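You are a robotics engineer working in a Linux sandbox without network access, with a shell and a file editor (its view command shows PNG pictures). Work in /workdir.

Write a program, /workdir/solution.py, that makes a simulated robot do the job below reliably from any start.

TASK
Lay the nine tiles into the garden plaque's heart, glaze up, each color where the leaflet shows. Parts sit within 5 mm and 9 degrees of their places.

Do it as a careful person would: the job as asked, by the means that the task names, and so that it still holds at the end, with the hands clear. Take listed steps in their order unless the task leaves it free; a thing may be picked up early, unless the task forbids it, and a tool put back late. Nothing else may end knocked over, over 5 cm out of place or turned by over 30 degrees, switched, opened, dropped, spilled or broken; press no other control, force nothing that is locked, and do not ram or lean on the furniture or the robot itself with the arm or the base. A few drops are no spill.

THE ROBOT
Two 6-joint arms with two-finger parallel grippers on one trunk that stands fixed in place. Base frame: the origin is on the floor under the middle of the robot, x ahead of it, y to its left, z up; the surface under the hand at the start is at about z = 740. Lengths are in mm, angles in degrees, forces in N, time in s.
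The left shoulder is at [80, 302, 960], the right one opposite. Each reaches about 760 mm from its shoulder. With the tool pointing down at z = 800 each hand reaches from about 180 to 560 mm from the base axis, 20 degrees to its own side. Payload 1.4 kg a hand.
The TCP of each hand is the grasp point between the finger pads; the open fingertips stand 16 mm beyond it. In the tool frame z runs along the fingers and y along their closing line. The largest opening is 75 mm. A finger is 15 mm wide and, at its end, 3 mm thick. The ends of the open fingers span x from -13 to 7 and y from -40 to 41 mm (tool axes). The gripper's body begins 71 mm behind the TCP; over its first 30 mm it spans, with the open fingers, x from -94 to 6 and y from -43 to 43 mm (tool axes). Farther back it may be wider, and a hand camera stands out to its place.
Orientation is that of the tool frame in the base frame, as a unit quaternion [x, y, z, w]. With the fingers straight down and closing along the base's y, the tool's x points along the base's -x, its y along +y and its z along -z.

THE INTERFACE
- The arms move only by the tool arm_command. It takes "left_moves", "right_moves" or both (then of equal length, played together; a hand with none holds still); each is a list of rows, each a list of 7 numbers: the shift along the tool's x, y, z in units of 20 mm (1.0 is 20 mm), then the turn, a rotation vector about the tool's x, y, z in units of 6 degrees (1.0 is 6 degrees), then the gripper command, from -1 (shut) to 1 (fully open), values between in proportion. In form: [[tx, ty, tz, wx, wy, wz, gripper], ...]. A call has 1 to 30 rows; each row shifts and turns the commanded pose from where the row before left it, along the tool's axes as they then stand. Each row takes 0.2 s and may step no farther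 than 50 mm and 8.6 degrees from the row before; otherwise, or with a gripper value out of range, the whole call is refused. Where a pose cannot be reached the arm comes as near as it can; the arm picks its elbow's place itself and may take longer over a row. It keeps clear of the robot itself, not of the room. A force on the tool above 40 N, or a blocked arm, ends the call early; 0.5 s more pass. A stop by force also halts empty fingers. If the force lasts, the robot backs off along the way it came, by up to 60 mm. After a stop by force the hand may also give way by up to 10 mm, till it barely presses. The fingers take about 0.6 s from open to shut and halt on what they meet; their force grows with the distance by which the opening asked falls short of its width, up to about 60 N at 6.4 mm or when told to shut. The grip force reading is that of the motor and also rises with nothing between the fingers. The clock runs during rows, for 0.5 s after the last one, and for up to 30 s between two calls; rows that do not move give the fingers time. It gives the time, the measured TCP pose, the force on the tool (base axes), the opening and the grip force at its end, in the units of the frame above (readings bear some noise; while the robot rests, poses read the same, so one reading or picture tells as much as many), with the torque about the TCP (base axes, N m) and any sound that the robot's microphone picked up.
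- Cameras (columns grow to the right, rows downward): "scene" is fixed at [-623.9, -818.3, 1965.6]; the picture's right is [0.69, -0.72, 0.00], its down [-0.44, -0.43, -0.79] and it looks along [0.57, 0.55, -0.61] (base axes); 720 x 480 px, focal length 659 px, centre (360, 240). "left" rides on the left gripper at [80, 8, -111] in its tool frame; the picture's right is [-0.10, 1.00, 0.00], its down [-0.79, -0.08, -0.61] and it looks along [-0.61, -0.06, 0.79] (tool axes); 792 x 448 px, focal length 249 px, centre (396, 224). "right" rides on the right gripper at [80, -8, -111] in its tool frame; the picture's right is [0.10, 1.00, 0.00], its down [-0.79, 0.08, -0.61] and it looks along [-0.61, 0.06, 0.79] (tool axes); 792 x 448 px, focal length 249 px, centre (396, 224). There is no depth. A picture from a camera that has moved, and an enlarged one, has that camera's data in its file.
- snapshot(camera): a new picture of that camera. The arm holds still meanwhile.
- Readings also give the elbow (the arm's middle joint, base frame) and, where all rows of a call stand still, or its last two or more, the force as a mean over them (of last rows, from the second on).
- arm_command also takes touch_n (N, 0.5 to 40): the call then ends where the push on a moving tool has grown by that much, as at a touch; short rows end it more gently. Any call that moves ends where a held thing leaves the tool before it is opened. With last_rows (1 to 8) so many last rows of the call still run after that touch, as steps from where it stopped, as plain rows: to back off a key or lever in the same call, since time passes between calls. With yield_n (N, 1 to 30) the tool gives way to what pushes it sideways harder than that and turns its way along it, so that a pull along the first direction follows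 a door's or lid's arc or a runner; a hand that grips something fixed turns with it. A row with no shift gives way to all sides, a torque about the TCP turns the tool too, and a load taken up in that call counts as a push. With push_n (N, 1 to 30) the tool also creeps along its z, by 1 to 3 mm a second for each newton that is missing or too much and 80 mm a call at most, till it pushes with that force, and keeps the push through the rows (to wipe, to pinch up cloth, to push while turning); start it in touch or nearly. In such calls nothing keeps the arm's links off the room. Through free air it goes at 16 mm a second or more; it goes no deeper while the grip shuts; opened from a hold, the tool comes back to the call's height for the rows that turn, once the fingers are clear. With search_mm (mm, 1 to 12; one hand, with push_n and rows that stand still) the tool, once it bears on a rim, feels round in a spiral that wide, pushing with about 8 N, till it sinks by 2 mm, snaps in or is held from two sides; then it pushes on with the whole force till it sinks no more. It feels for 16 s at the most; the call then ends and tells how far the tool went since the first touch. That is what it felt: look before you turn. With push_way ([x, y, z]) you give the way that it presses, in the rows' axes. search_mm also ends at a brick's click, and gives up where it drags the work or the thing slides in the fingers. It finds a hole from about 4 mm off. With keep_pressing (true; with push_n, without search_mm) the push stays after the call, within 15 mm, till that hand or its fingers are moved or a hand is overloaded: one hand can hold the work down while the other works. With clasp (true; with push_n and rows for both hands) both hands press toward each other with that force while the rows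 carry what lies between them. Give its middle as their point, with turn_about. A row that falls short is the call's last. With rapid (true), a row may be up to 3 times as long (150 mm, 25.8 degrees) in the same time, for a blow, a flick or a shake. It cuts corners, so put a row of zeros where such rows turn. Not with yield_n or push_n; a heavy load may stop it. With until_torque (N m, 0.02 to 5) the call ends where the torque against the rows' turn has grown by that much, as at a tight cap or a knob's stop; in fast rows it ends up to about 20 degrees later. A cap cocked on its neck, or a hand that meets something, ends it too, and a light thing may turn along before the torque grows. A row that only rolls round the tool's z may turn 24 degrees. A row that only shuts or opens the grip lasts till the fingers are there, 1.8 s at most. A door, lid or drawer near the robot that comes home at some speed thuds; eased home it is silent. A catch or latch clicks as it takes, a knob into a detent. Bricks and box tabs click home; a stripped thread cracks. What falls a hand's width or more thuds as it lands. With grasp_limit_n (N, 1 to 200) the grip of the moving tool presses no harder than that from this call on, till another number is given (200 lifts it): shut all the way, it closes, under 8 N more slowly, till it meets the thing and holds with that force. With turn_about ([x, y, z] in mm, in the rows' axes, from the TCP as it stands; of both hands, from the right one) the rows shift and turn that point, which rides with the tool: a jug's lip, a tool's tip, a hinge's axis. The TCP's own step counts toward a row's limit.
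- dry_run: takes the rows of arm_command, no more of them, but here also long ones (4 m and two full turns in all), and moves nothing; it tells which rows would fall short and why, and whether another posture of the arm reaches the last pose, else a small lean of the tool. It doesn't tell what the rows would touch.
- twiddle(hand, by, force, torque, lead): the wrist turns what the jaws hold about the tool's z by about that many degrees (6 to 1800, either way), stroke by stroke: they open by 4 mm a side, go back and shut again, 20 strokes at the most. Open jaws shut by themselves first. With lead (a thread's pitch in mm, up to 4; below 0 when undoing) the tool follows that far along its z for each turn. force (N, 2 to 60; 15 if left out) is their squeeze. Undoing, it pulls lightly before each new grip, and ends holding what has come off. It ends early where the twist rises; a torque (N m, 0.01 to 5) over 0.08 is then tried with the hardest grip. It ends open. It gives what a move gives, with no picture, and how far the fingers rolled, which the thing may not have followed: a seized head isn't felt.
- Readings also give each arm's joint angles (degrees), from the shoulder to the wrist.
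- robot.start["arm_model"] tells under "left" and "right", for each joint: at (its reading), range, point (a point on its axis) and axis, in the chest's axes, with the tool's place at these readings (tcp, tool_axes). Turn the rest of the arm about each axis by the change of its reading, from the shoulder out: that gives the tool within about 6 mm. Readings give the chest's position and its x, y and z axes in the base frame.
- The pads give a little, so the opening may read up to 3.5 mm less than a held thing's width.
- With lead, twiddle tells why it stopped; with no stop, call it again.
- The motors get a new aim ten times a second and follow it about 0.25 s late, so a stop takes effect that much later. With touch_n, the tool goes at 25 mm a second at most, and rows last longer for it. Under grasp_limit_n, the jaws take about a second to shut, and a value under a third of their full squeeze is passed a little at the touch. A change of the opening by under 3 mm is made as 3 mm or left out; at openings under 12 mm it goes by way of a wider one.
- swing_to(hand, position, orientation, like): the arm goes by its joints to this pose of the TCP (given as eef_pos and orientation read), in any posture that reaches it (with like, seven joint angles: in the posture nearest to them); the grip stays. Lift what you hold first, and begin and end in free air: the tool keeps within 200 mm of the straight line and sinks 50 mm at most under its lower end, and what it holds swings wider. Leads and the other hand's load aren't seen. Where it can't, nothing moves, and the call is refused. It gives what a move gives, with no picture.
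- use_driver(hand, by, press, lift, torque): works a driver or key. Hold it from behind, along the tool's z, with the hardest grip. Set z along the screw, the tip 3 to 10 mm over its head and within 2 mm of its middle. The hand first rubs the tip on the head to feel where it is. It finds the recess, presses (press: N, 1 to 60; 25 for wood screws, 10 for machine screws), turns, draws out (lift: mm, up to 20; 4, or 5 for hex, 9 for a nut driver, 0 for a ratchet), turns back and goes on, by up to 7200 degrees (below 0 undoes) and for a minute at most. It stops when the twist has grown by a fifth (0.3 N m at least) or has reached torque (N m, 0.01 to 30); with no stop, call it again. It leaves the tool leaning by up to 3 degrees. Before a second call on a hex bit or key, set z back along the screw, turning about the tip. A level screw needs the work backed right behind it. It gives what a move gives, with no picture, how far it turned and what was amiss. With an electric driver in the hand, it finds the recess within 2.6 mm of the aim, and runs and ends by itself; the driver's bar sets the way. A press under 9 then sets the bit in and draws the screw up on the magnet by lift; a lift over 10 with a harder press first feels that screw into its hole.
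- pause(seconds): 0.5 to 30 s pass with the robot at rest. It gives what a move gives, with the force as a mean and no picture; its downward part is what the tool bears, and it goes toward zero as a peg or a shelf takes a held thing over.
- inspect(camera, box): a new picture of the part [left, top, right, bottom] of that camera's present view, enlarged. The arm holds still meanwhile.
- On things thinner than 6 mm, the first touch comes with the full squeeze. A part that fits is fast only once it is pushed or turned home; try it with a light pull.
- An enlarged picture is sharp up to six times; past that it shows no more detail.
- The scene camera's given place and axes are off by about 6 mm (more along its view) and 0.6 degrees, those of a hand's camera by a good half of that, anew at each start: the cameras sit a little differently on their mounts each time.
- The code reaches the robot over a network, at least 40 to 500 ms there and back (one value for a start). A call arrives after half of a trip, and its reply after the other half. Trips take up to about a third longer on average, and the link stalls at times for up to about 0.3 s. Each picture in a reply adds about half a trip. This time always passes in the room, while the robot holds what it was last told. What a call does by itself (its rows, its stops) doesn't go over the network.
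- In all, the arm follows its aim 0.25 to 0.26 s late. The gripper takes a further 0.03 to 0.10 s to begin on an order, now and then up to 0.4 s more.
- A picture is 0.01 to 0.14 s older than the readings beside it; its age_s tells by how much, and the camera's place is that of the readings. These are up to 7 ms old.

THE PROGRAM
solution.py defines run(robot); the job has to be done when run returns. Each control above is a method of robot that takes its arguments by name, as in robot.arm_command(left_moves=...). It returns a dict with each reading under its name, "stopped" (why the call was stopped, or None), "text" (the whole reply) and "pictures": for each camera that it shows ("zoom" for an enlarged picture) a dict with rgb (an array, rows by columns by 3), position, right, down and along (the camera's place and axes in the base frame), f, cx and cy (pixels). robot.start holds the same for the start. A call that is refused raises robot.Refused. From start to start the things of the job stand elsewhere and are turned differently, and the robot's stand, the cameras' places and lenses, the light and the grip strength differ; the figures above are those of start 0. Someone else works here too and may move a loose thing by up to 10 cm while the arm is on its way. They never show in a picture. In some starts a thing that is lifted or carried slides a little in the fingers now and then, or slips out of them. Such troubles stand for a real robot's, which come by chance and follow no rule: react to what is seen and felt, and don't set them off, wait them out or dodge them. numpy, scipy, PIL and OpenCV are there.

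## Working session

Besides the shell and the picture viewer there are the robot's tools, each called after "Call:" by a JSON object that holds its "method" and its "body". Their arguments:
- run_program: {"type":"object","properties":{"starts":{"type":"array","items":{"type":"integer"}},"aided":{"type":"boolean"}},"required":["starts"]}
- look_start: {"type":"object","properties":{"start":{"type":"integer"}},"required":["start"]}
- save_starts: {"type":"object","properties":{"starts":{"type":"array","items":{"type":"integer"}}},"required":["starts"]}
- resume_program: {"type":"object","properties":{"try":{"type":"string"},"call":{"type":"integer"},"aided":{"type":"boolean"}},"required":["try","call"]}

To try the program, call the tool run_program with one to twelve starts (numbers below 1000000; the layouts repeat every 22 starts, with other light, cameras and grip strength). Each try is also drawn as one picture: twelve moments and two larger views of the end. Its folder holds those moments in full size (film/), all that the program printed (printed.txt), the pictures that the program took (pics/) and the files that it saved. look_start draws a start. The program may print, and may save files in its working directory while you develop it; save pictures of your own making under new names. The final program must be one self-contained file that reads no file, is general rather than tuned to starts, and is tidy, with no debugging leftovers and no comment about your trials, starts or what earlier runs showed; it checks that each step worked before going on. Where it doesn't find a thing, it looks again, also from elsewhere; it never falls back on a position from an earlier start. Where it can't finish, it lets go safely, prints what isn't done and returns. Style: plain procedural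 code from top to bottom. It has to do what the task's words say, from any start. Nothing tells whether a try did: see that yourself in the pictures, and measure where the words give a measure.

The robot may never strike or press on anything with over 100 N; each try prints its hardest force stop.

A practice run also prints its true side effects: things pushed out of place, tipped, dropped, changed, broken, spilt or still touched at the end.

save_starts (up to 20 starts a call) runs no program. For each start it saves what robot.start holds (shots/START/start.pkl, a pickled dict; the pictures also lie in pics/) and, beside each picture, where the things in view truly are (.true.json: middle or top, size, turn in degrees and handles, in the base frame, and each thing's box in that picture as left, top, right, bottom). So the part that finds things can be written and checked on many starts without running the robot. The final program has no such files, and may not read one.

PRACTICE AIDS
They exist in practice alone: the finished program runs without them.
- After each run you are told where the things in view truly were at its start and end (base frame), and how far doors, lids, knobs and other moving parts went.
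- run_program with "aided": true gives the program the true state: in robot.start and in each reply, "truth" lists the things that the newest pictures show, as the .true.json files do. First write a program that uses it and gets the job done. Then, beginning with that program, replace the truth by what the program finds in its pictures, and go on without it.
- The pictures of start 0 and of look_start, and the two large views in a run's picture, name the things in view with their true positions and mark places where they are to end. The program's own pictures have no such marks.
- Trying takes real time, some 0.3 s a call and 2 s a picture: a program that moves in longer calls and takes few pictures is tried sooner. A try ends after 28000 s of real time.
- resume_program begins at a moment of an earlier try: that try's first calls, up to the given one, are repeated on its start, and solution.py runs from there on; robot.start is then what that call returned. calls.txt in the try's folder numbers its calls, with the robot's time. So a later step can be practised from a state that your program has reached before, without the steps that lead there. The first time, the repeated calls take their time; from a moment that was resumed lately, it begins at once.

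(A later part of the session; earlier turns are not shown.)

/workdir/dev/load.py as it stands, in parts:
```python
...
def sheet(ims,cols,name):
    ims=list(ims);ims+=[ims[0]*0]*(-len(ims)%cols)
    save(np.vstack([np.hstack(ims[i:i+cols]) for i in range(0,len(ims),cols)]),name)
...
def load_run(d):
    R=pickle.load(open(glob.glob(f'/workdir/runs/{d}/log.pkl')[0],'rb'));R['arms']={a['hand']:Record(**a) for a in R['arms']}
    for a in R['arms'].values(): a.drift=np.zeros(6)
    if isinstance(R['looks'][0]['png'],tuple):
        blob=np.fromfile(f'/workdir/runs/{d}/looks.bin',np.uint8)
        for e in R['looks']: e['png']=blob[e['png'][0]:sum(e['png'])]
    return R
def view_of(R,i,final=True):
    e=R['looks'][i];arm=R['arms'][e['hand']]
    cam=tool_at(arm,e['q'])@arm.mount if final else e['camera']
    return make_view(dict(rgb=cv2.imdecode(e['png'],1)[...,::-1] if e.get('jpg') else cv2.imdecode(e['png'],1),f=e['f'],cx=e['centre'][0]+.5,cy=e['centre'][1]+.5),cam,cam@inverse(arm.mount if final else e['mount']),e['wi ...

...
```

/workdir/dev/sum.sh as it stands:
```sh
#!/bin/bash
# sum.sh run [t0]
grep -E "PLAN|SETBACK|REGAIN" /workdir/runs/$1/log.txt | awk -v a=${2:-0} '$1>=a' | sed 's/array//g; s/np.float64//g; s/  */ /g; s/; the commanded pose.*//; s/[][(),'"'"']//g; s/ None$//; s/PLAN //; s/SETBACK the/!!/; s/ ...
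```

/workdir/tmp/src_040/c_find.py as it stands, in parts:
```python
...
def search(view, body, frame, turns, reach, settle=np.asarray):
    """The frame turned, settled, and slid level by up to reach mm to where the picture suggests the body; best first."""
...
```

Call:
{"method": "run_program", "body": {"starts": [220,223,224,227,231,233,235,236,238,240]}}

```text
start 220: the program ran to its end; ended at 1072 s after 568 calls; force stops 0; side effects: none; picture: runs/040_start220/film.png
truly, at the start (base frame, mm): teal mosaic tile middle [350.0, 309.0, 747.0], turned -9.0 degrees; orange mosaic tile middle [445.0, 375.0, 747.0], turned -142.0 degrees; green mosaic tile middle [685.0, 405.0, 747.0], turned 87.0 degrees; yellow mosaic tile middle [604.0, 328.0, 747.0], turned -25.0 degrees; pink mosaic tile middle [412.0, 541.0, 747.0], turned -139.0 degrees; blue mosaic tile middle [339.0, -201.0, 747.0], turned -73.0 degrees; red mosaic tile middle [482.0, -195.0, 747.0], turned -89.0 degrees; purple mosaic tile middle [502.0, -126.0, 747.0], turned 70.0 degrees; white mosaic tile middle [602.0, -191.0, 747.0], turned -65.0 degrees; green candle jar middle [465.0, -515.0, 771.0], turned -90.0 degrees; purple candle jar middle [515.0, -430.0, 771.0], turned -90.0 degrees; garden plaque middle [515.0, 100.0, 749.0], turned -90.0 degrees; blue candle jar middle [560.0, -515.0, 771.0], turned -90.0 degrees; wick bar middle [575.0, -600.0, 748.0], turned 2.0 degrees; wick bar middle [580.0, -648.0, 748.0], turned -1.0 degrees
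truly, at the end (base frame, mm): teal mosaic tile middle [479.0, 119.0, 760.0], turned -44.0 degrees; orange mosaic tile middle [572.0, 63.0, 760.0], turned -45.0 degrees; green mosaic tile middle [497.0, 62.0, 760.0], turned -45.0 degrees; yellow mosaic tile middle [540.0, 30.0, 760.0], turned -45.0 degrees; pink mosaic tile middle [573.0, 138.0, 760.0], turned -45.0 degrees; blue mosaic tile middle [479.0, 80.0, 760.0], turned -45.0 degrees; red mosaic tile middle [536.0, 176.0, 760.0], turned -45.0 degrees; purple mosaic tile middle [528.0, 30.0, 760.0], turned -45.0 degrees; white mosaic tile middle [534.0, 99.0, 760.0], turned -45.0 degrees; green candle jar middle [465.0, -515.0, 771.0], turned -90.0 degrees; purple candle jar middle [515.0, -430.0, 771.0], turned -90.0 degrees; blue candle jar middle [560.0, -515.0, 771.0], turned -90.0 degrees; wick bar middle [575.0, -600.0, 748.0], turned 2.0 degrees; wick bar middle [580.0, -648.0, 748.0], turned -1.0 degrees; wick bar middle [575.0, -696.0, 748.0], turned 1.0 degrees; wick bar middle [580.0, -744.0, 748.0], turned -2.0 degrees
Setback: the teal tile is not where it was seen.
All nine tiles lie in their places.

start 223: the program ran to its end; ended at 1309 s after 687 calls; force stops 0; side effects: none; picture: runs/040_start223/film.png
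truly, at the start (base frame, mm): teal mosaic tile middle [562.0, 161.0, 747.0], turned 89.0 degrees; orange mosaic tile middle [560.0, 329.0, 747.0], turned 66.0 degrees; green mosaic tile middle [321.0, 184.0, 747.0], turned -86.0 degrees; yellow mosaic tile middle [752.0, 206.0, 747.0], turned -123.0 degrees; pink mosaic tile middle [455.0, 347.0, 747.0], turned -41.0 degrees; blue mosaic tile middle [337.0, -144.0, 747.0], turned 107.0 degrees; red mosaic tile middle [545.0, -374.0, 747.0], turned 2.0 degrees; purple mosaic tile middle [512.0, -268.0, 747.0], turned 89.0 degrees; white mosaic tile middle [760.0, -371.0, 747.0], turned 59.0 degrees; green candle jar middle [515.0, -665.0, 771.0], turned -90.0 degrees; purple candle jar middle [565.0, -580.0, 771.0], turned -90.0 degrees; blue candle jar middle [610.0, -665.0, 771.0], turned -90.0 degrees; wick bar middle [625.0, -750.0, 748.0], turned 2.0 degrees
truly, at the end (base frame, mm): teal mosaic tile middle [528.0, -30.0, 760.0], turned -45.0 degrees; orange mosaic tile middle [620.0, -88.0, 760.0], turned -45.0 degrees; green mosaic tile middle [546.0, -87.0, 760.0], turned -45.0 degrees; yellow mosaic tile middle [588.0, -122.0, 760.0], turned -45.0 degrees; pink mosaic tile middle [621.0, -12.0, 760.0], turned -45.0 degrees; blue mosaic tile middle [528.0, -68.0, 760.0], turned 134.0 degrees; red mosaic tile middle [586.0, 27.0, 760.0], turned -45.0 degrees; purple mosaic tile middle [576.0, -119.0, 760.0], turned -45.0 degrees; white mosaic tile middle [584.0, -51.0, 760.0], turned 135.0 degrees; purple candle jar middle [565.0, -580.0, 771.0], turned -90.0 degrees; green candle jar middle [515.0, -665.0, 771.0], turned -90.0 degrees; blue candle jar middle [610.0, -665.0, 771.0], turned -90.0 degrees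; wick bar middle [625.0, -750.0, 748.0], turned 2.0 degrees
All nine tiles lie in their places.

start 224: the program ran to its end; ended at 1274 s after 565 calls; force stops 0; side effects: none; picture: runs/040_start224/film.png
truly, at the start (base frame, mm): teal mosaic tile middle [528.0, 143.0, 747.0], turned -155.0 degrees; orange mosaic tile middle [333.0, 183.0, 747.0], turned 155.0 degrees; green mosaic tile middle [472.0, 277.0, 747.0], turned 100.0 degrees; yellow mosaic tile middle [604.0, 334.0, 747.0], turned 66.0 degrees; pink mosaic tile middle [470.0, 360.0, 747.0], turned -175.0 degrees; blue mosaic tile middle [525.0, -245.0, 747.0], turned 168.0 degrees; red mosaic tile middle [436.0, -410.0, 747.0], turned 76.0 degrees; purple mosaic tile middle [548.0, -399.0, 747.0], turned -141.0 degrees; white mosaic tile middle [639.0, -318.0, 747.0], turned 97.0 degrees; garden plaque middle [565.0, -50.0, 749.0], turned -90.0 degrees
truly, at the end (base frame, mm): teal mosaic tile middle [529.0, -30.0, 760.0], turned -45.0 degrees; orange mosaic tile middle [622.0, -88.0, 760.0], turned -45.0 degrees; green mosaic tile middle [546.0, -89.0, 760.0], turned -45.0 degrees; yellow mosaic tile middle [591.0, -122.0, 760.0], turned -45.0 degrees; pink mosaic tile middle [623.0, -13.0, 760.0], turned -45.0 degrees; blue mosaic tile middle [528.0, -69.0, 760.0], turned 134.0 degrees; red mosaic tile middle [584.0, 26.0, 760.0], turned -45.0 degrees; purple mosaic tile middle [580.0, -121.0, 760.0], turned -43.0 degrees; white mosaic tile middle [584.0, -51.0, 760.0], turned 135.0 degrees; green candle jar middle [515.0, -665.0, 771.0], turned -90.0 degrees; purple candle jar middle [565.0, -580.0, 771.0], turned -90.0 degrees; blue candle jar middle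 [610.0, -665.0, 771.0], turned -90.0 degrees; wick bar middle [625.0, -750.0, 748.0], turned 2.0 degrees
Setback: the teal tile is not where it was seen.
All nine tiles lie in their places.

start 227: the program ran to its end; ended at 1247 s after 562 calls; force stops 0; side effects: none; picture: runs/040_start227/film.png
truly, at the start (base frame, mm): teal mosaic tile middle [394.0, 288.0, 747.0], turned -148.0 degrees; orange mosaic tile middle [381.0, 147.0, 747.0], turned 12.0 degrees; green mosaic tile middle [592.0, 64.0, 747.0], turned -78.0 degrees; yellow mosaic tile middle [491.0, 261.0, 747.0], turned -134.0 degrees; pink mosaic tile middle [520.0, 168.0, 747.0], turned 37.0 degrees; blue mosaic tile middle [500.0, -293.0, 747.0], turned 161.0 degrees; red mosaic tile middle [472.0, -449.0, 747.0], turned 137.0 degrees; purple mosaic tile middle [642.0, -284.0, 747.0], turned 48.0 degrees; white mosaic tile middle [400.0, -329.0, 747.0], turned -177.0 degrees; garden plaque middle [515.0, -100.0, 749.0], turned -90.0 degrees; purple candle jar middle [515.0, -630.0, 771.0], turned -90.0 degrees
truly, at the end (base frame, mm): teal mosaic tile middle [479.0, -80.0, 760.0], turned -46.0 degrees; orange mosaic tile middle [571.0, -139.0, 760.0], turned -43.0 degrees; green mosaic tile middle [496.0, -139.0, 760.0], turned -44.0 degrees; yellow mosaic tile middle [540.0, -170.0, 760.0], turned -44.0 degrees; pink mosaic tile middle [572.0, -62.0, 760.0], turned -46.0 degrees; blue mosaic tile middle [478.0, -118.0, 760.0], turned 134.0 degrees; red mosaic tile middle [536.0, -23.0, 760.0], turned -45.0 degrees; purple mosaic tile middle [529.0, -170.0, 760.0], turned -44.0 degrees; white mosaic tile middle [535.0, -99.0, 760.0], turned -45.0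 degrees; purple candle jar middle [515.0, -630.0, 771.0], turned -90.0 degrees; green candle jar middle [465.0, -715.0, 771.0], turned -90.0 degrees; blue candle jar middle [560.0, -715.0, 771.0], turned -90.0 degrees
Setback: the green tile is not where it was seen.
All nine tiles lie in their places.

start 231: the program ran to its end; ended at 888 s after 474 calls; force stops 0; side effects: none; picture: runs/040_start231/film.png
truly, at the start (base frame, mm): teal mosaic tile middle [592.0, 262.0, 747.0], turned -92.0 degrees; orange mosaic tile middle [362.0, 389.0, 747.0], turned 85.0 degrees; green mosaic tile middle [640.0, 410.0, 747.0], turned 96.0 degrees; yellow mosaic tile middle [334.0, 200.0, 747.0], turned -131.0 degrees; pink mosaic tile middle [509.0, 376.0, 747.0], turned 76.0 degrees; blue mosaic tile middle [498.0, -114.0, 747.0], turned -52.0 degrees; red mosaic tile middle [527.0, -229.0, 747.0], turned 97.0 degrees; purple mosaic tile middle [250.0, -81.0, 747.0], turned -102.0 degrees; white mosaic tile middle [662.0, -85.0, 747.0], turned 22.0 degrees; green candle jar middle [465.0, -515.0, 771.0], turned -90.0 degrees; purple candle jar middle [515.0, -430.0, 771.0], turned -90.0 degrees; garden plaque middle [515.0, 100.0, 749.0], turned -90.0 degrees; blue candle jar middle [560.0, -515.0, 771.0], turned -90.0 degrees; wick bar middle [575.0, -600.0, 748.0], turned 2.0 degrees; wick bar middle [580.0, -648.0, 748.0], turned -1.0 degrees
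truly, at the end (base frame, mm): teal mosaic tile middle [479.0, 120.0, 760.0], turned -45.0 degrees; orange mosaic tile middle [572.0, 62.0, 760.0], turned -45.0 degrees; green mosaic tile middle [496.0, 62.0, 760.0], turned -44.0 degrees; yellow mosaic tile middle [542.0, 28.0, 760.0], turned -45.0 degrees; pink mosaic tile middle [571.0, 139.0, 760.0], turned -45.0 degrees; blue mosaic tile middle [478.0, 82.0, 760.0], turned -45.0 degrees; red mosaic tile middle [534.0, 177.0, 760.0], turned -45.0 degrees; purple mosaic tile middle [529.0, 30.0, 760.0], turned -46.0 degrees; white mosaic tile middle [534.0, 100.0, 760.0], turned 45.0 degrees; green candle jar middle [465.0, -515.0, 771.0], turned -90.0 degrees; purple candle jar middle [515.0, -430.0, 771.0], turned -90.0 degrees; blue candle jar middle [560.0, -515.0, 771.0], turned -90.0 degrees; wick bar middle [575.0, -600.0, 748.0], turned 2.0 degrees; wick bar middle [580.0, -648.0, 748.0], turned -1.0 degrees; wick bar middle [575.0, -696.0, 748.0], turned 1.0 degrees; wick bar middle [580.0, -744.0, 748.0], turned -2.0 degrees
Setback: the pink tile is not where it was seen.
All nine tiles lie in their places.

start 233: the program ran to its end; ended at 1359 s after 544 calls; force stops 0; side effects: none; picture: runs/040_start233/film.png
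truly, at the start (base frame, mm): teal mosaic tile middle [543.0, 89.0, 747.0], turned -5.0 degrees; orange mosaic tile middle [275.0, 102.0, 747.0], turned 13.0 degrees; green mosaic tile middle [720.0, 125.0, 747.0], turned 129.0 degrees; yellow mosaic tile middle [593.0, 206.0, 747.0], turned -105.0 degrees; pink mosaic tile middle [278.0, 228.0, 747.0], turned 57.0 degrees; blue mosaic tile middle [301.0, -305.0, 747.0], turned -76.0 degrees; red mosaic tile middle [529.0, -369.0, 747.0], turned -71.0 degrees; purple mosaic tile middle [621.0, -309.0, 747.0], turned -155.0 degrees; white mosaic tile middle [563.0, -490.0, 747.0], turned -20.0 degrees; garden plaque middle [515.0, -100.0, 749.0], turned -90.0 degrees
truly, at the end (base frame, mm): teal mosaic tile middle [479.0, -81.0, 760.0], turned -45.0 degrees; orange mosaic tile middle [572.0, -138.0, 760.0], turned -44.0 degrees; green mosaic tile middle [496.0, -138.0, 760.0], turned -45.0 degrees; yellow mosaic tile middle [540.0, -169.0, 760.0], turned -45.0 degrees; pink mosaic tile middle [571.0, -61.0, 760.0], turned -45.0 degrees; blue mosaic tile middle [477.0, -118.0, 760.0], turned -45.0 degrees; red mosaic tile middle [534.0, -25.0, 760.0], turned -45.0 degrees; purple mosaic tile middle [529.0, -171.0, 760.0], turned -45.0 degrees; white mosaic tile middle [534.0, -101.0, 760.0], turned 44.0 degrees; purple candle jar middle [515.0, -630.0, 771.0], turned -90.0 degrees; green candle jar middle [465.0, -715.0, 771.0], turned -90.0 degrees; blue candle jar middle [560.0, -715.0, 771.0], turned -90.0 degrees
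All nine tiles lie in their places.

start 235: the program ran to its end; ended at 1028 s after 512 calls; force stops 0; side effects: none; picture: runs/040_start235/film.png
truly, at the start (base frame, mm): teal mosaic tile middle [621.0, 272.0, 747.0], turned -97.0 degrees; orange mosaic tile middle [310.0, 236.0, 747.0], turned 21.0 degrees; green mosaic tile middle [503.0, 236.0, 747.0], turned -172.0 degrees; yellow mosaic tile middle [635.0, 451.0, 747.0], turned 123.0 degrees; pink mosaic tile middle [476.0, 341.0, 747.0], turned -60.0 degrees; blue mosaic tile middle [356.0, -308.0, 747.0], turned 174.0 degrees; red mosaic tile middle [575.0, -233.0, 747.0], turned -146.0 degrees; purple mosaic tile middle [453.0, -413.0, 747.0], turned 47.0 degrees; white mosaic tile middle [548.0, -419.0, 747.0], turned -142.0 degrees; garden plaque middle [515.0, 0.0, 749.0], turned -90.0 degrees
truly, at the end (base frame, mm): teal mosaic tile middle [478.0, 21.0, 760.0], turned -45.0 degrees; orange mosaic tile middle [572.0, -39.0, 760.0], turned -44.0 degrees; green mosaic tile middle [497.0, -38.0, 760.0], turned -44.0 degrees; yellow mosaic tile middle [542.0, -71.0, 760.0], turned -45.0 degrees; pink mosaic tile middle [570.0, 38.0, 760.0], turned -45.0 degrees; blue mosaic tile middle [478.0, -20.0, 760.0], turned 135.0 degrees; red mosaic tile middle [534.0, 77.0, 760.0], turned -45.0 degrees; purple mosaic tile middle [531.0, -72.0, 760.0], turned -44.0 degrees; white mosaic tile middle [535.0, -1.0, 760.0], turned -135.0 degrees; green candle jar middle [465.0, -615.0, 771.0], turned -90.0 degrees; purple candle jar middle [515.0, -530.0, 771.0], turned -90.0 degrees; blue candle jar middle [560.0, -615.0, 771.0], turned -90.0 degrees; wick bar middle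 [575.0, -700.0, 748.0], turned 2.0 degrees; wick bar middle [580.0, -748.0, 748.0], turned -1.0 degrees; wick bar middle [575.0, -796.0, 748.0], turned 1.0 degrees
All nine tiles lie in their places.

start 236: the program ran to its end; ended at 1087 s after 596 calls; force stops 0; side effects: none; picture: runs/040_start236/film.png
truly, at the start (base frame, mm): teal mosaic tile middle [532.0, 73.0, 747.0], turned 80.0 degrees; orange mosaic tile middle [346.0, 278.0, 747.0], turned -10.0 degrees; green mosaic tile middle [650.0, 82.0, 747.0], turned 54.0 degrees; yellow mosaic tile middle [340.0, -22.0, 747.0], turned -51.0 degrees; pink mosaic tile middle [441.0, 373.0, 747.0], turned 101.0 degrees; blue mosaic tile middle [322.0, -237.0, 747.0], turned -47.0 degrees; red mosaic tile middle [649.0, -366.0, 747.0], turned -144.0 degrees; purple mosaic tile middle [383.0, -407.0, 747.0], turned 126.0 degrees; white mosaic tile middle [486.0, -420.0, 747.0], turned 164.0 degrees; garden plaque middle [515.0, -100.0, 749.0], turned -90.0 degrees
truly, at the end (base frame, mm): teal mosaic tile middle [478.0, -80.0, 760.0], turned -45.0 degrees; orange mosaic tile middle [571.0, -139.0, 760.0], turned -44.0 degrees; green mosaic tile middle [497.0, -137.0, 760.0], turned -45.0 degrees; yellow mosaic tile middle [539.0, -172.0, 760.0], turned -45.0 degrees; pink mosaic tile middle [572.0, -59.0, 760.0], turned -43.0 degrees; blue mosaic tile middle [478.0, -119.0, 760.0], turned -45.0 degrees; red mosaic tile middle [534.0, -23.0, 760.0], turned -44.0 degrees; purple mosaic tile middle [528.0, -170.0, 760.0], turned -45.0 degrees; white mosaic tile middle [535.0, -100.0, 760.0], turned 136.0 degrees; purple candle jar middle [515.0, -630.0, 771.0], turned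 -90.0 degrees; green candle jar middle [465.0, -715.0, 771.0], turned -90.0 degrees; blue candle jar middle [560.0, -715.0, 771.0], turned -90.0 degrees
All nine tiles lie in their places.

start 238: the program ran to its end; ended at 1122 s after 490 calls; force stops 0; side effects: none; picture: runs/040_start238/film.png
truly, at the start (base frame, mm): teal mosaic tile middle [289.0, -37.0, 747.0], turned -95.0 degrees; orange mosaic tile middle [376.0, 128.0, 747.0], turned -37.0 degrees; green mosaic tile middle [583.0, 155.0, 747.0], turned 174.0 degrees; yellow mosaic tile middle [482.0, 311.0, 747.0], turned 9.0 degrees; pink mosaic tile middle [663.0, 286.0, 747.0], turned -43.0 degrees; blue mosaic tile middle [385.0, -278.0, 747.0], turned 171.0 degrees; red mosaic tile middle [362.0, -437.0, 747.0], turned -85.0 degrees; purple mosaic tile middle [563.0, -268.0, 747.0], turned 167.0 degrees; white mosaic tile middle [513.0, -403.0, 747.0], turned 108.0 degrees; garden plaque middle [515.0, -100.0, 749.0], turned -90.0 degrees
truly, at the end (base frame, mm): teal mosaic tile middle [479.0, -81.0, 760.0], turned -45.0 degrees; orange mosaic tile middle [570.0, -139.0, 760.0], turned -45.0 degrees; green mosaic tile middle [497.0, -139.0, 760.0], turned -44.0 degrees; yellow mosaic tile middle [541.0, -171.0, 760.0], turned -45.0 degrees; pink mosaic tile middle [573.0, -61.0, 760.0], turned -46.0 degrees; blue mosaic tile middle [478.0, -118.0, 760.0], turned 135.0 degrees; red mosaic tile middle [535.0, -24.0, 760.0], turned -45.0 degrees; purple mosaic tile middle [528.0, -170.0, 760.0], turned -46.0 degrees; white mosaic tile middle [536.0, -99.0, 760.0], turned 135.0 degrees; purple candle jar middle [515.0, -630.0, 771.0], turned -90.0 degrees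; green candle jar middle [465.0, -715.0, 771.0], turned -90.0 degrees; blue candle jar middle [560.0, -715.0, 771.0], turned -90.0 degrees; wick bar middle [575.0, -800.0, 748.0], turned 2.0 degrees
All nine tiles lie in their places.

start 240: the program ran to its end; ended at 1199 s after 530 calls; force stops 0; side effects: none; picture: runs/040_start240/film.png
truly, at the start (base frame, mm): teal mosaic tile middle [493.0, 86.0, 747.0], turned -74.0 degrees; orange mosaic tile middle [346.0, 103.0, 747.0], turned 68.0 degrees; green mosaic tile middle [539.0, 260.0, 747.0], turned -60.0 degrees; yellow mosaic tile middle [639.0, 114.0, 747.0], turned 142.0 degrees; pink mosaic tile middle [426.0, 318.0, 747.0], turned 69.0 degrees; blue mosaic tile middle [428.0, -313.0, 747.0], turned 173.0 degrees; red mosaic tile middle [514.0, -449.0, 747.0], turned 20.0 degrees; purple mosaic tile middle [659.0, -281.0, 747.0], turned -47.0 degrees; white mosaic tile middle [422.0, -411.0, 747.0], turned 150.0 degrees; garden plaque middle [515.0, -100.0, 749.0], turned -90.0 degrees
truly, at the end (base frame, mm): teal mosaic tile middle [479.0, -80.0, 760.0], turned -45.0 degrees; orange mosaic tile middle [571.0, -138.0, 760.0], turned -44.0 degrees; green mosaic tile middle [497.0, -136.0, 760.0], turned -45.0 degrees; yellow mosaic tile middle [540.0, -171.0, 760.0], turned -45.0 degrees; pink mosaic tile middle [573.0, -60.0, 760.0], turned -45.0 degrees; blue mosaic tile middle [478.0, -118.0, 760.0], turned 135.0 degrees; red mosaic tile middle [534.0, -24.0, 760.0], turned -44.0 degrees; purple mosaic tile middle [529.0, -172.0, 760.0], turned -45.0 degrees; white mosaic tile middle [535.0, -99.0, 760.0], turned -135.0 degrees; purple candle jar middle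 [515.0, -630.0, 771.0], turned -90.0 degrees; green candle jar middle [465.0, -715.0, 771.0], turned -90.0 degrees; blue candle jar middle [560.0, -715.0, 771.0], turned -90.0 degrees
All nine tiles lie in their places.
```

```bash
cd /workdir; ls runs/040_start220 runs/040_start220/film; for s in 220 223 224 227 231 233 235 236 238 240; do echo "== $s"; W=60 dev/sum.sh 040_start$s; grep END runs/040_start$s/log.txt; done; cd dev; python3 - <<'E'
exec(open('load.py').read())
ims=[]
for s in (220,223,224,227,231,233,235,236,238,240):
    R=load_run('040_start%d'%s)
    i=len(R['looks'])-2
    v=view_of(R,i,False); im=np.ascontiguousarray(cv2.resize(v.image,(475,269),interpolation=cv2.INTER_AREA)[::-1,::-1]); cv2.putText(im,str(s),(5,25),0,.7,(255,255,0),2); ims.append(im)
sheet(ims,3,'a')
E
```

```text
runs/040_start220:
calls.txt
film
film.png
log.pkl
log.txt
looks.bin
pics
printed.txt
solution.py

runs/040_start220/film:
00_0s.png
01_43s.png
02_87s.png
03_114s.png
04_179s.png
05_263s.png
06_371s.png
07_506s.png
08_699s.png
09_822s.png
10_960s.png
11_1072s.png
== 220
 200 green left 277.5 50 rough 350. 0. 0 None pull d 658| 255.9 green left 277.5 37 rough 350. 0. 0 None pull d 594| 304.6 green left 225 27 350. 0. 0 None| 338.6 green left 45 21 direct None| 384.6 blue left 45 32 direct None| 439.7 teal left 90 8 direct None| 450.1 !! teal is not where it was seen| 462.4 teal left 90 8 direct None| 511.1 white right 270 42 direct None| 578.3 red right 45 0 350. 0. 0 None| 616.2 red left 45 15 direct None| 685 pink left 135 0 350. 0. 75 None| 728.1 pink left 330 32 direct None| 783.3 purple right 315 15 350. 0. 0 None| 829.3 purple left 22.5 21 direct None| 893.2 yellow left 0 32 direct None| 939.7 orange left 135 0 350. 0. -105 None| 978.5 orange left 330 37 direct None
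1071.6 END cpu 204 mem 165
== 223
 236.7 green left 45 0 375. 0. 0 None| 276.8 green right 45 15 direct None| 355.7 blue right 45 15 direct None| 397.9 teal left 270 21 375. 0. 0 None| 443.9 teal right 90 21 direct None| 500 white None None pull d 693| 554.3 white right 180 46 direct None| 618 red right 45 37 direct None| 714.9 pink left 135 0 375. 0. -150 None| 763.7 pink right 112.5 46 direct None| 850.2 purple right 315 0 direct None| 913.9 yellow None None pull d 718| 981 yellow left 135 50 375. 0. -105 None pull d 669|1016.5 yellow left 135 37 375. 0. -105 None|1057 yellow right 67.5 27 direct None|1150 orange left 315 21 375. 0. 0 None|1192.1 orange right 112.5 37 direct None
1308.7 END cpu 205 mem 166
== 224
 215.9 green left 225 0 375. 25. 0 None| 253.2 green right 45 21 direct None| 318.1 blue right 225 21 direct None| 376.4 teal left 90 15 375. 25. -135 None| 427.2 teal right 90 27 direct None| 454.7 !! teal is not where it was seen| 468.8 teal right 90 21 direct None| 532.1 white right 90 32 direct None| 585.3 red right 225 0 375. 25. -150 None| 630.1 red left 45 37 direct None| 712.8 pink left 135 0 425. 100. -60 None| 766 pink right 112.5 46 direct None| 866.9 purple right 90 21 direct None| 931 yellow left 315 21 375. 25. 15 None| 980.4 yellow right 67.5 27 direct None|1072.6 orange left 135 0 425. 100. -60 None|1130.9 orange right 112.5 42 direct None
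1274.3 END cpu 180 mem 164
== 227
 201.2 green left 45 27 350. 25. 0 None| 224.7 !! green is not where it was seen| 258 green left 45 37 350. 25. 0 None| 315.8 green right 45 8 direct None| 389.1 blue right 45 8 direct None| 444.3 teal left 90 0 350. 25. -135 None| 493 teal right 90 15 direct None| 565.1 white right 0 21 direct None| 630 red right 225 0 350. 25. 90 None| 675.3 red right 45 27 direct None| 740.1 pink left 330 46 direct None| 819.3 purple right 315 32 350. 25. 15 None| 875 purple right 135 0 direct None| 936.5 yellow left 180 0 350. 25. 30 None| 999.8 yellow right 0 21 direct None|1083.3 orange left 315 0 375. 50. 0 None|1130.3 orange right 127.5 32 direct None
1247.4 END cpu 196 mem 162
== 231
 198.9 green left 225 53 375. -50. 165 None| 256.2 green left 45 15 direct None| 320.3 blue right 45 32 direct None| 384.5 teal left 90 21 direct None| 440.2 white right 0 42 direct None| 506.9 red right 225 8 375. -50. 165 None| 540.3 red left 45 15 direct None| 612.5 pink left 322.5 27 direct None| 622.9 !! pink is not where it was seen| 632.9 pink left 322.5 27 direct None| 696 purple left 22.5 21 direct None| 745.6 yellow left 67.5 32 direct None| 798.1 orange left 330 32 direct None
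 888.0 END cpu 166 mem 165
== 233
 287.1 green left 225 50 350. 25. 15 None pull d 674| 338.1 green left 225 46 350. 25. 15 None| 398.7 green right 45 8 direct None| 481.2 blue right 225 0 direct None| 548.8 teal left 90 0 350. 25. -135 None| 613.3 teal right 90 8 direct None| 710.9 white right 0 21 direct None| 781.2 red right 45 21 direct None| 846.9 pink left 315 0 350. 25. 0 None| 909.3 pink right 127.5 37 direct None|1006.2 purple right 135 27 direct None|1070.5 yellow left 135 21 350. 25. 90 None|1135 yellow right 315 0 direct None|1222.5 orange right 135 37 direct None
1359.0 END cpu 195 mem 166
== 235
 192.6 green left 225 0 325. -50. 0 None| 242.5 green right 45 15 direct None| 305.8 blue right 225 15 direct None| 363.1 teal left 90 27 direct None| 415.6 white right 0 27 direct None| 484.9 red right 45 0 325. -50. -105 None| 535.1 red left 45 21 direct None| 604 pink left 330 32 direct None| 662.6 purple right 22.5 21 direct None| 735.4 yellow left 247.5 32 325. -50. 0 None| 786.7 yellow right 67.5 21 direct None| 877.4 orange left 315 0 325. -50. 0 None| 923.6 orange right 127.5 42 direct None
1027.6 END cpu 161 mem 171
== 236
 196 green left 277.5 42 rough 300. -125. 0 None pull d 628| 248.6 green left 225 32 300. -125. 0 None| 290.6 green right 45 8 direct None| 357.5 blue right 225 8 direct None| 405.3 teal left 270 15 400. 75. 0 None| 459.2 teal right 90 15 direct None| 515 white right 0 21 direct None| 561.9 red right 180 42 rough 400. 75. -75 None pull d 593| 614 red right 60 21 direct None| 664.7 pink left 315 0 400. 75. 0 None| 710.3 pink right 120 32 direct None| 814.8 purple right 135 0 direct None| 875.8 yellow right 0 15 direct None| 931.9 orange left 315 0 350. 25. 0 None| 975.8 orange right 127.5 32 direct None
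1087.0 END cpu 218 mem 164
== 238
 190.5 green left 225 15 325. -150. 90 None| 260.8 green right 45 8 direct None| 341.8 blue right 45 8 direct None| 404.8 teal right 90 8 direct None| 465.4 white right 0 21 direct None| 527.1 red right 45 27 direct None| 600.9 pink left 337.5 46 direct None pull d 580| 672 pink left 330 42 direct None| 767.9 purple right 135 21 direct None| 849.2 yellow left 0 0 325. 0. 0 None| 904.8 yellow right 0 15 direct None| 991.6 orange right 127.5 32 direct None
1122.2 END cpu 154 mem 167
== 240
 221.4 green left 45 8 325. 0. 0 None| 270.2 green right 45 8 direct None| 355.6 blue right 225 8 direct None| 420 teal right 90 32 direct None| 484.2 white right 180 21 direct None| 548.4 red right 45 27 direct None| 621.9 pink left 330 46 direct None| 693.2 purple right 22.5 37 direct None| 812 green None push right 9.8 75 9. 1. z 761.5 lean 0| 867.6 yellow left 180 37 325. 0. 45 None| 926 yellow right 0 21 direct None|1004.3 orange left 315 0 375. 50. 0 None|1061.4 orange right 127.5 32 direct None
1198.6 END cpu 179 mem 164
```

View /workdir/tmp/a.png

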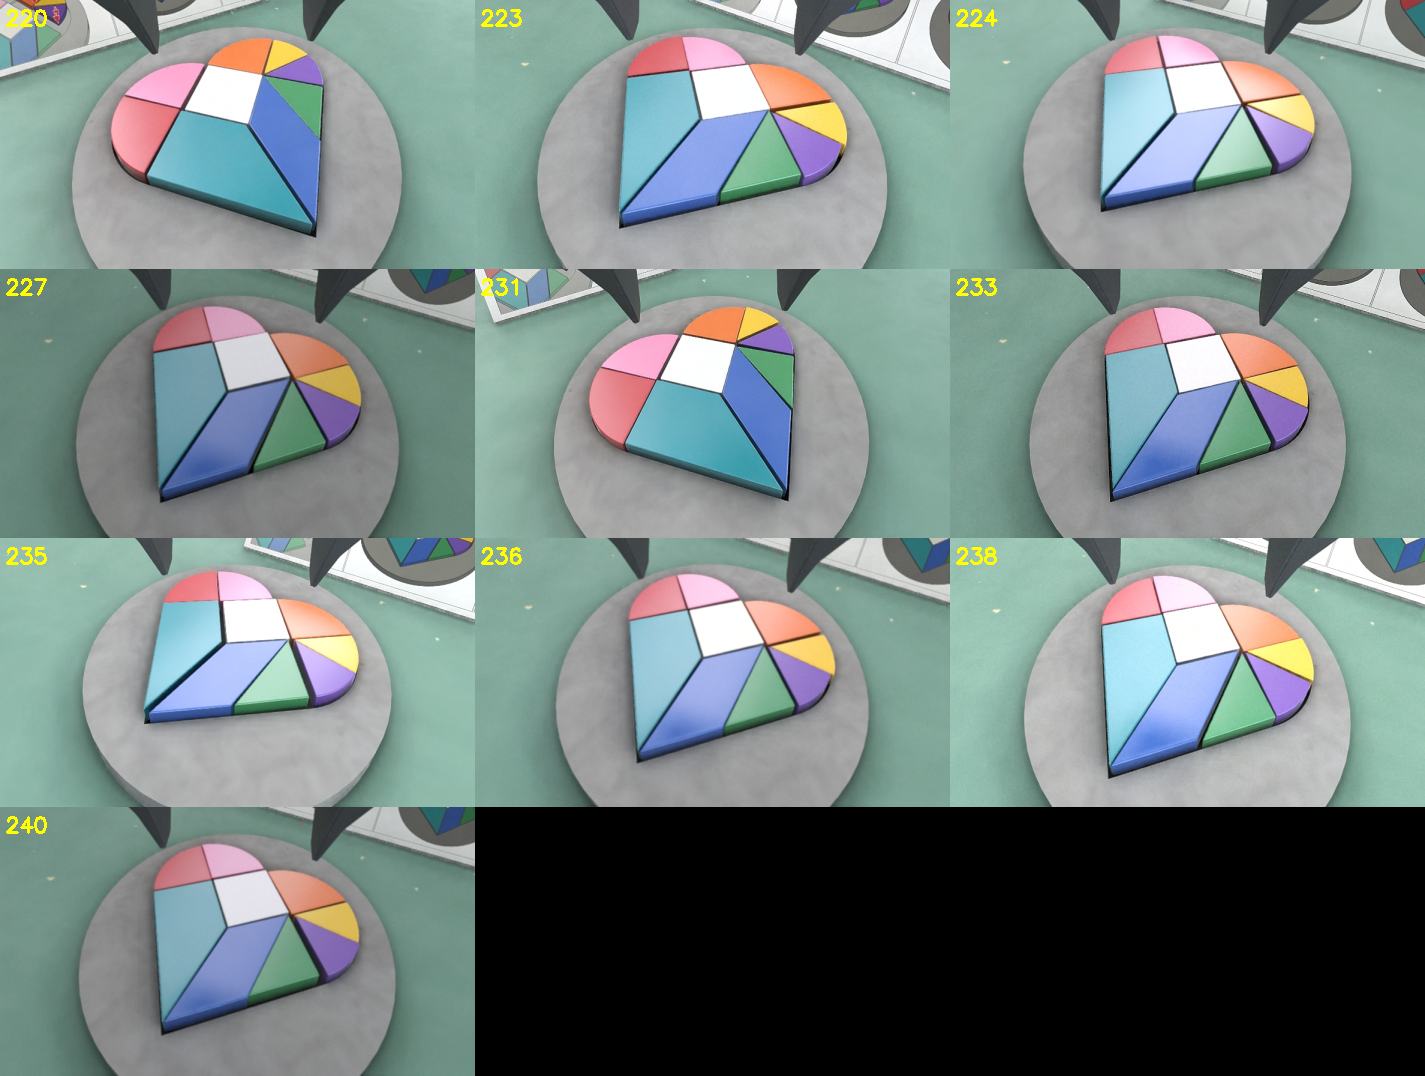

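```bash
cd /workdir; grep -H -E "SETBACK.*(slipped|not seen in the fingers|did not close|level)" runs/0{29,30,31,32,33,34,35,36}_start*/log.txt | sed 's/runs.//; s/.log.txt//' | cut -c1-110; echo; for s in 220 223 224 227 231 233 235 236 238 240; do echo -n "$s: "; grep " held " runs/040_start$s/log.txt | python3 -c "
import sys,re
o=[]
for l in sys.stdin:
    m=re.search(r'held (\w+) ([\d.]+) \[(.*?)\]',l); v=list(map(float,m[3].split()))
    if max(map(abs,v[:3]))>2.5 or max(map(abs,v[3:]))>4: o.append('%s %s %s'%(l.split()[0],m[1],[round(x) for x in v]))
print(o)"; done
```

```text
029_start3: 807.2 SETBACK the fingers did not close on the white tile
029_start3:1500.0 SETBACK the yellow tile does not come level over its place
035_start124: 240.0 SETBACK the fingers did not close on the green tile

220: []
223: []
224: []
227: []
231: []
233: []
235: []
236: []
238: ['721.5 pink [1, -3, 1, 0, 0, -1]']
240: ['541.1 white [0, 0, -3, 1, -1, 0]', '777.1 purple [0, 0, -1, -1, -5, -4]']grep: runs/030_start*/log.txt: No such file or directory
grep: runs/031_start*/log.txt: No such file or directory
```

```bash
cd /workdir; ls runs | sed 's/_start.*//' | uniq -c | tail -22 | paste -sd' '; grep -H -E "SETBACK" runs/0{2[0-9],3[2-6]}_start*/log.txt | grep -v sabot | grep -v dropped | sed 's/runs.//; s/.log.txt//; s/SETBACK//' | cut -c1-90 | grep -E "slipp|not seen in|level|come to rest over" | head -50
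```

```text
      1 018       1 019       3 020       6 021       1 022       2 023       2 024       6 025       1 026       4 028       6 029       1 030       1 031       1 032       1 033      12 034      10 035       1 036      10 037       6 038       2 039      10 040
021_start0:1102.6  the white tile is not seen in the fingers
021_start0:1143.9  the white tile is not seen in the fingers
021_start0:1228.6  the white tile is not seen in the fingers
021_start0:1361.3  the white tile is not seen in the fingers
021_start0:1414.2  the white tile is not seen in the fingers
021_start0:1925.0  the yellow tile does not come level over its place
021_start0:2084.9  the orange tile did not come to rest over its place
021_start0:2144.5  the orange tile did not come to rest over its place
021_start0:2202.0  the orange tile did not come to rest over its place
021_start0:2265.3  the orange tile did not come to rest over its place
021_start0:2340.6  the orange tile did not come to rest over its place
021_start0:2401.8  the orange tile did not come to rest over its place
021_start0:2473.5  the orange tile did not come to rest over its place
021_start0:2541.4  the orange tile did not come to rest over its place
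021_start0:2618.8  the orange tile did not come to rest over its place
021_start0:3688.8  the white tile is not seen in the fingers
021_start0:3739.8  the white tile is not seen in the fingers
021_start0:4005.8  the orange tile did not come to rest over its place
021_start0:4078.5  the orange tile did not come to rest over its place
021_start0:4145.0  the orange tile did not come to rest over its place
021_start0:4182.1  the orange tile slipped out of the fingers
021_start0:4377.5  the orange tile did not come to rest over its place
021_start0:5724.7  the orange tile did not come to rest over its place
021_start0:5801.8  the orange tile did not come to rest over its place
021_start0:5871.4  the orange tile did not come to rest over its place
021_start0:5936.5  the orange tile did not come to rest over its place
021_start0:6000.0  the orange tile did not come to rest over its place
021_start0:6070.9  the orange tile did not come to rest over its place
021_start0:6135.7  the orange tile did not come to rest over its place
021_start0:6200.5  the orange tile did not come to rest over its place
021_start0:6267.7  the orange tile did not come to rest over its place
021_start0:6328.2  the orange tile did not come to rest over its place
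021_start0:7610.8  the orange tile did not come to rest over its place
021_start0:7705.3  the orange tile did not come to rest over its place
021_start0:7777.8  the orange tile did not come to rest over its place
021_start0:7837.5  the orange tile did not come to rest over its place
021_start0:7902.9  the orange tile did not come to rest over its place
021_start0:7974.6  the orange tile did not come to rest over its place
021_start0:8043.9  the orange tile did not come to rest over its place
021_start0:8105.8  the orange tile did not come to rest over its place
021_start1: 503.1  the teal tile did not come to rest over its place
021_start1: 636.7  the teal tile did not come to rest over its place
021_start1:1109.1  the pink tile is not seen in the fingers
021_start10: 537.2  the blue tile did not come to rest over its place
021_start10: 936.4  the white tile did not come to rest over its place
021_start10:1327.2  the red tile did not come to rest over its place
021_start10:1647.4  the purple tile did not come to rest over its place
021_start10:2120.5  the yellow tile did not come to rest over its place
021_start10:2342.7  the orange tile did not come to rest over its place
021_start10:2613.6  the orange tile did not come to rest over its place
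```

```bash
cd /workdir; for d in runs/0{23,24,25,28,29,34,35,36}_start*; do [ -f $d/log.txt ] && { echo -n "$(basename $d): "; grep -E "SETBACK" $d/log.txt | sed 's/SETBACK//; s/ the / /g; s/ tile / /; s/  */ /g' | cut -c1-42 | head -7 | paste -sd'|'; }; done 2>/dev/null | cut -c1-260
```

```text
023_start1: 
023_start19: 
024_start0:  545.1 right arm stopped short: stopped in| 582.2 right arm stopped short: stopped in| 667.5 fingers did not close on red tile
024_start3:  721.7 red is not seen in fingers
025_start0:  260.7 fingers did not close on green tile| 561.3 white did not come to rest over its| 740.9 left arm stopped short: stopped in |1007.0 pink did not come to rest over its |1050.0 fingers did not come to rest at pin|1081.1 fingers did not come to re
025_start10: 
025_start12:  889.7 purple did not come to rest over it
025_start19:  942.2 pink did not come to rest over its |1411.8 yellow did not come to rest over it
025_start3:  488.9 left arm stopped short: stopped in | 561.2 teal is not where it was seen
025_start5:  901.6 fingers did not close on purple til| 950.6 fingers did not close on purple til|1056.8 fingers did not close on purple til|1082.2 purple is not where it was seen|1131.2 fingers did not close on purple til|1178.7 fingers did not close on purpl
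028_start0: 
028_start13:  409.9 fingers did not come to rest at gre| 551.8 fingers did not come to rest at gre
028_start17: 
028_start3: 
029_start0:  577.3 white did not come to rest over its|1323.7 left arm stopped short: stopped in 
029_start13:  480.2 teal is not where it was seen
029_start17: 
029_start3:  767.5 right arm stopped short: stopped in| 807.2 fingers did not close on white tile| 917.4 red is not where it was seen|1500.0 yellow does not come level over its
029_start5: 
029_start9:  419.8 teal is not where it was seen| 490.7 right arm stopped short: stopped in
034_start111: 
034_start112: 
034_start114: 
034_start116: 
034_start117: 
034_start118: 
034_start120: 
034_start121: 
034_start122: 
034_start124: 
034_start125: 
034_start126: 
035_start111: 
035_start112:  287.0 fingers did not come to rest at gre| 377.9 left arm stopped short: stopped in | 478.9 green is nowhere to be seen| 577.3 green is nowhere to be seen| 674.9 green is nowhere to be seen| 774.4 green is nowhere to be seen| 885.3 green is nowh
035_start114: 
035_start116: 
035_start117:  241.8 green is not where it was seen
035_start118: 
035_start120: 
035_start121: 
035_start122: 
035_start124:  240.0 fingers did not close on green tile| 419.6 left arm stopped short: stopped in | 970.4 orange is not where it was seen
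036_start112:  739.5 left arm: out of reach|1007.1 pink is nowhere to be seen|1065.2 red is not where it was seen
```

```bash
cd /workdir; for d in runs/0{24,25,28,29,35,36,37}_start*; do echo -n "$(basename $d): "; grep " held " $d/log.txt | python3 -c "
import sys,re
o=[]
for l in sys.stdin:
    m=re.search(r'held (\w+) ([\d.]+) \[(.*?)\]',l); v=list(map(float,m[3].split()))
    if max(map(abs,v[:3]))>3.5 or max(map(abs,v[3:]))>6 or float(m[2])<0.62: o.append('%s %s %s %s'%(l.split()[0],m[1],m[2],[round(x) for x in v]))
print(*o[:4],sep=' | ')"; done | grep -v ": $" | cut -c1-220; cat runs/035_start124/printed.txt; grep -l -i "thud" runs/*/log.txt | head -30 | paste -sd' '
```

```text
024_start0: 024_start3: 709.6 red 0.62 [4, 7, 1, 8, -3, 4] | 721.7 red 0.62 [2, 3, -6, -13, 3, 4]
025_start3: 025_start5: 797.6 pink 0.88 [1, -4, -2, -1, 1, -1]
All nine tiles lie in their places.
Traceback (most recent call last):
  File "<string>", line 5, in <module>
    m=re.search(r'held (\w+) ([\d.]+) \[(.*?)\]',l); v=list(map(float,m[3].split()))
                                                                      ~^^^
TypeError: 'NoneType' object is not subscriptable
Traceback (most recent call last):
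  File "<string>", line 5, in <module>
    m=re.search(r'held (\w+) ([\d.]+) \[(.*?)\]',l); v=list(map(float,m[3].split()))
                                                                      ~^^^
TypeError: 'NoneType' object is not subscriptable
Traceback (most recent call last):
  File "<string>", line 5, in <module>
    m=re.search(r'held (\w+) ([\d.]+) \[(.*?)\]',l); v=list(map(float,m[3].split()))
                                                                      ~^^^
TypeError: 'NoneType' object is not subscriptable
Traceback (most recent call last):
  File "<string>", line 5, in <module>
    m=re.search(r'held (\w+) ([\d.]+) \[(.*?)\]',l); v=list(map(float,m[3].split()))
                                                                      ~^^^
TypeError: 'NoneType' object is not subscriptable
Traceback (most recent call last):
  File "<string>", line 5, in <module>
    m=re.search(r'held (\w+) ([\d.]+) \[(.*?)\]',l); v=list(map(float,m[3].split()))
                                                                      ~^^^
TypeError: 'NoneType' object is not subscriptable
Traceback (most recent call last):
  File "<string>", line 5, in <module>
    m=re.search(r'held (\w+) ([\d.]+) \[(.*?)\]',l); v=list(map(float,m[3].split()))
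                                                                      ~^^^
TypeError: 'NoneType' object is not subscriptable
Traceback (most recent call last):
  File "<string>", line 5, in <module>
    m=re.search(r'held (\w+) ([\d.]+) \[(.*?)\]',l); v=list(map(float,m[3].split()))
                                                                      ~^^^
TypeError: 'NoneType' object is not subscriptable
Traceback (most recent call last):
  File "<string>", line 5, in <module>
    m=re.search(r'held (\w+) ([\d.]+) \[(.*?)\]',l); v=list(map(float,m[3].split()))
                                                                      ~^^^
TypeError: 'NoneType' object is not subscriptable
Traceback (most recent call last):
  File "<string>", line 5, in <module>
    m=re.search(r'held (\w+) ([\d.]+) \[(.*?)\]',l); v=list(map(float,m[3].split()))
                                                                      ~^^^
TypeError: 'NoneType' object is not subscriptable
Traceback (most recent call last):
  File "<string>", line 5, in <module>
    m=re.search(r'held (\w+) ([\d.]+) \[(.*?)\]',l); v=list(map(float,m[3].split()))
                                                                      ~^^^
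TypeError: 'NoneType' object is not subscriptable
Traceback (most recent call last):
  File "<string>", line 5, in <module>
    m=re.search(r'held (\w+) ([\d.]+) \[(.*?)\]',l); v=list(map(float,m[3].split()))
                                                                      ~^^^
TypeError: 'NoneType' object is not subscriptable
```

```bash
cd /workdir; for d in runs/0{24,25,28,29,35,36,37}_start*; do grep -E "TEXT" $d/log.txt | grep -v "out of reach" | cut -c1-230 | sed "s/^/$(basename $d) /" | head -3; done | head -40
```

```text
024_start0  545.1 TEXT stopped in row 7 (right hand): the held thing left the tool; the commanded pose is now the measured one ['stopped in row 7 (right hand): the held thing left the tool; the commanded pose is now the measured one']
024_start0  582.2 TEXT stopped in row 8 (right hand): the held thing left the tool; the commanded pose is now the measured one ['stopped in row 8 (right hand): the held thing left the tool; the commanded pose is now the measured one']
025_start0  740.9 TEXT stopped in row 7 (left hand): the held thing left the tool; the commanded pose is now the measured one ['stopped in row 7 (left hand): the held thing left the tool; the commanded pose is now the measured one']
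025_start3  488.9 TEXT stopped in row 7 (left hand): the held thing left the tool; the commanded pose is now the measured one ['stopped in row 7 (left hand): the held thing left the tool; the commanded pose is now the measured one']
029_start0 1323.7 TEXT stopped in row 6 (left hand): the held thing left the tool; the commanded pose is now the measured one ['stopped in row 6 (left hand): the held thing left the tool; the commanded pose is now the measured one']
029_start3  767.5 TEXT stopped in row 7 (right hand): the held thing left the tool; the commanded pose is now the measured one ['stopped in row 7 (right hand): the held thing left the tool; the commanded pose is now the measured one']
029_start9  490.7 TEXT stopped in row 6 (right hand): the held thing left the tool; the commanded pose is now the measured one ['stopped in row 6 (right hand): the held thing left the tool; the commanded pose is now the measured one']
035_start112  377.9 TEXT stopped in row 14 (left hand): the held thing left the tool; the commanded pose is now the measured one ['stopped in row 14 (left hand): the held thing left the tool; the commanded pose is now the measured one']
035_start124  419.6 TEXT stopped in row 11 (left hand): the held thing left the tool; the commanded pose is now the measured one ['stopped in row 11 (left hand): the held thing left the tool; the commanded pose is now the measured one']
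037_start112  912.9 TEXT stopped in row 1 (left hand): the held thing left the tool; the commanded pose is now the measured one ['stopped in row 1 (left hand): the held thing left the tool; the commanded pose is now the measured one']
037_start112 1213.1 TEXT stopped in row 9 (left hand): the held thing left the tool; the commanded pose is now the measured one ['stopped in row 9 (left hand): the held thing left the tool; the commanded pose is now the measured one']
037_start112 1274.6 TEXT stopped in row 8 (left hand): the held thing left the tool; the commanded pose is now the measured one ['stopped in row 8 (left hand): the held thing left the tool; the commanded pose is now the measured one']
037_start117  352.1 TEXT stopped in row 1 (left hand): the held thing left the tool; the commanded pose is now the measured one ['stopped in row 1 (left hand): the held thing left the tool; the commanded pose is now the measured one']
037_start117  395.6 TEXT stopped in row 1 (left hand): the held thing left the tool; the commanded pose is now the measured one ['stopped in row 1 (left hand): the held thing left the tool; the commanded pose is now the measured one']
037_start117  949.4 TEXT stopped in row 4 (right hand): the held thing left the tool; the commanded pose is now the measured one ['stopped in row 4 (right hand): the held thing left the tool; the commanded pose is now the measured one']
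037_start125  525.6 TEXT stopped in row 9 (left hand): the held thing left the tool; the commanded pose is now the measured one ['stopped in row 9 (left hand): the held thing left the tool; the commanded pose is now the measured one']
037_start125 1009.3 TEXT stopped in row 7 (left hand): the held thing left the tool; the commanded pose is now the measured one ['stopped in row 7 (left hand): the held thing left the tool; the commanded pose is now the measured one']
```

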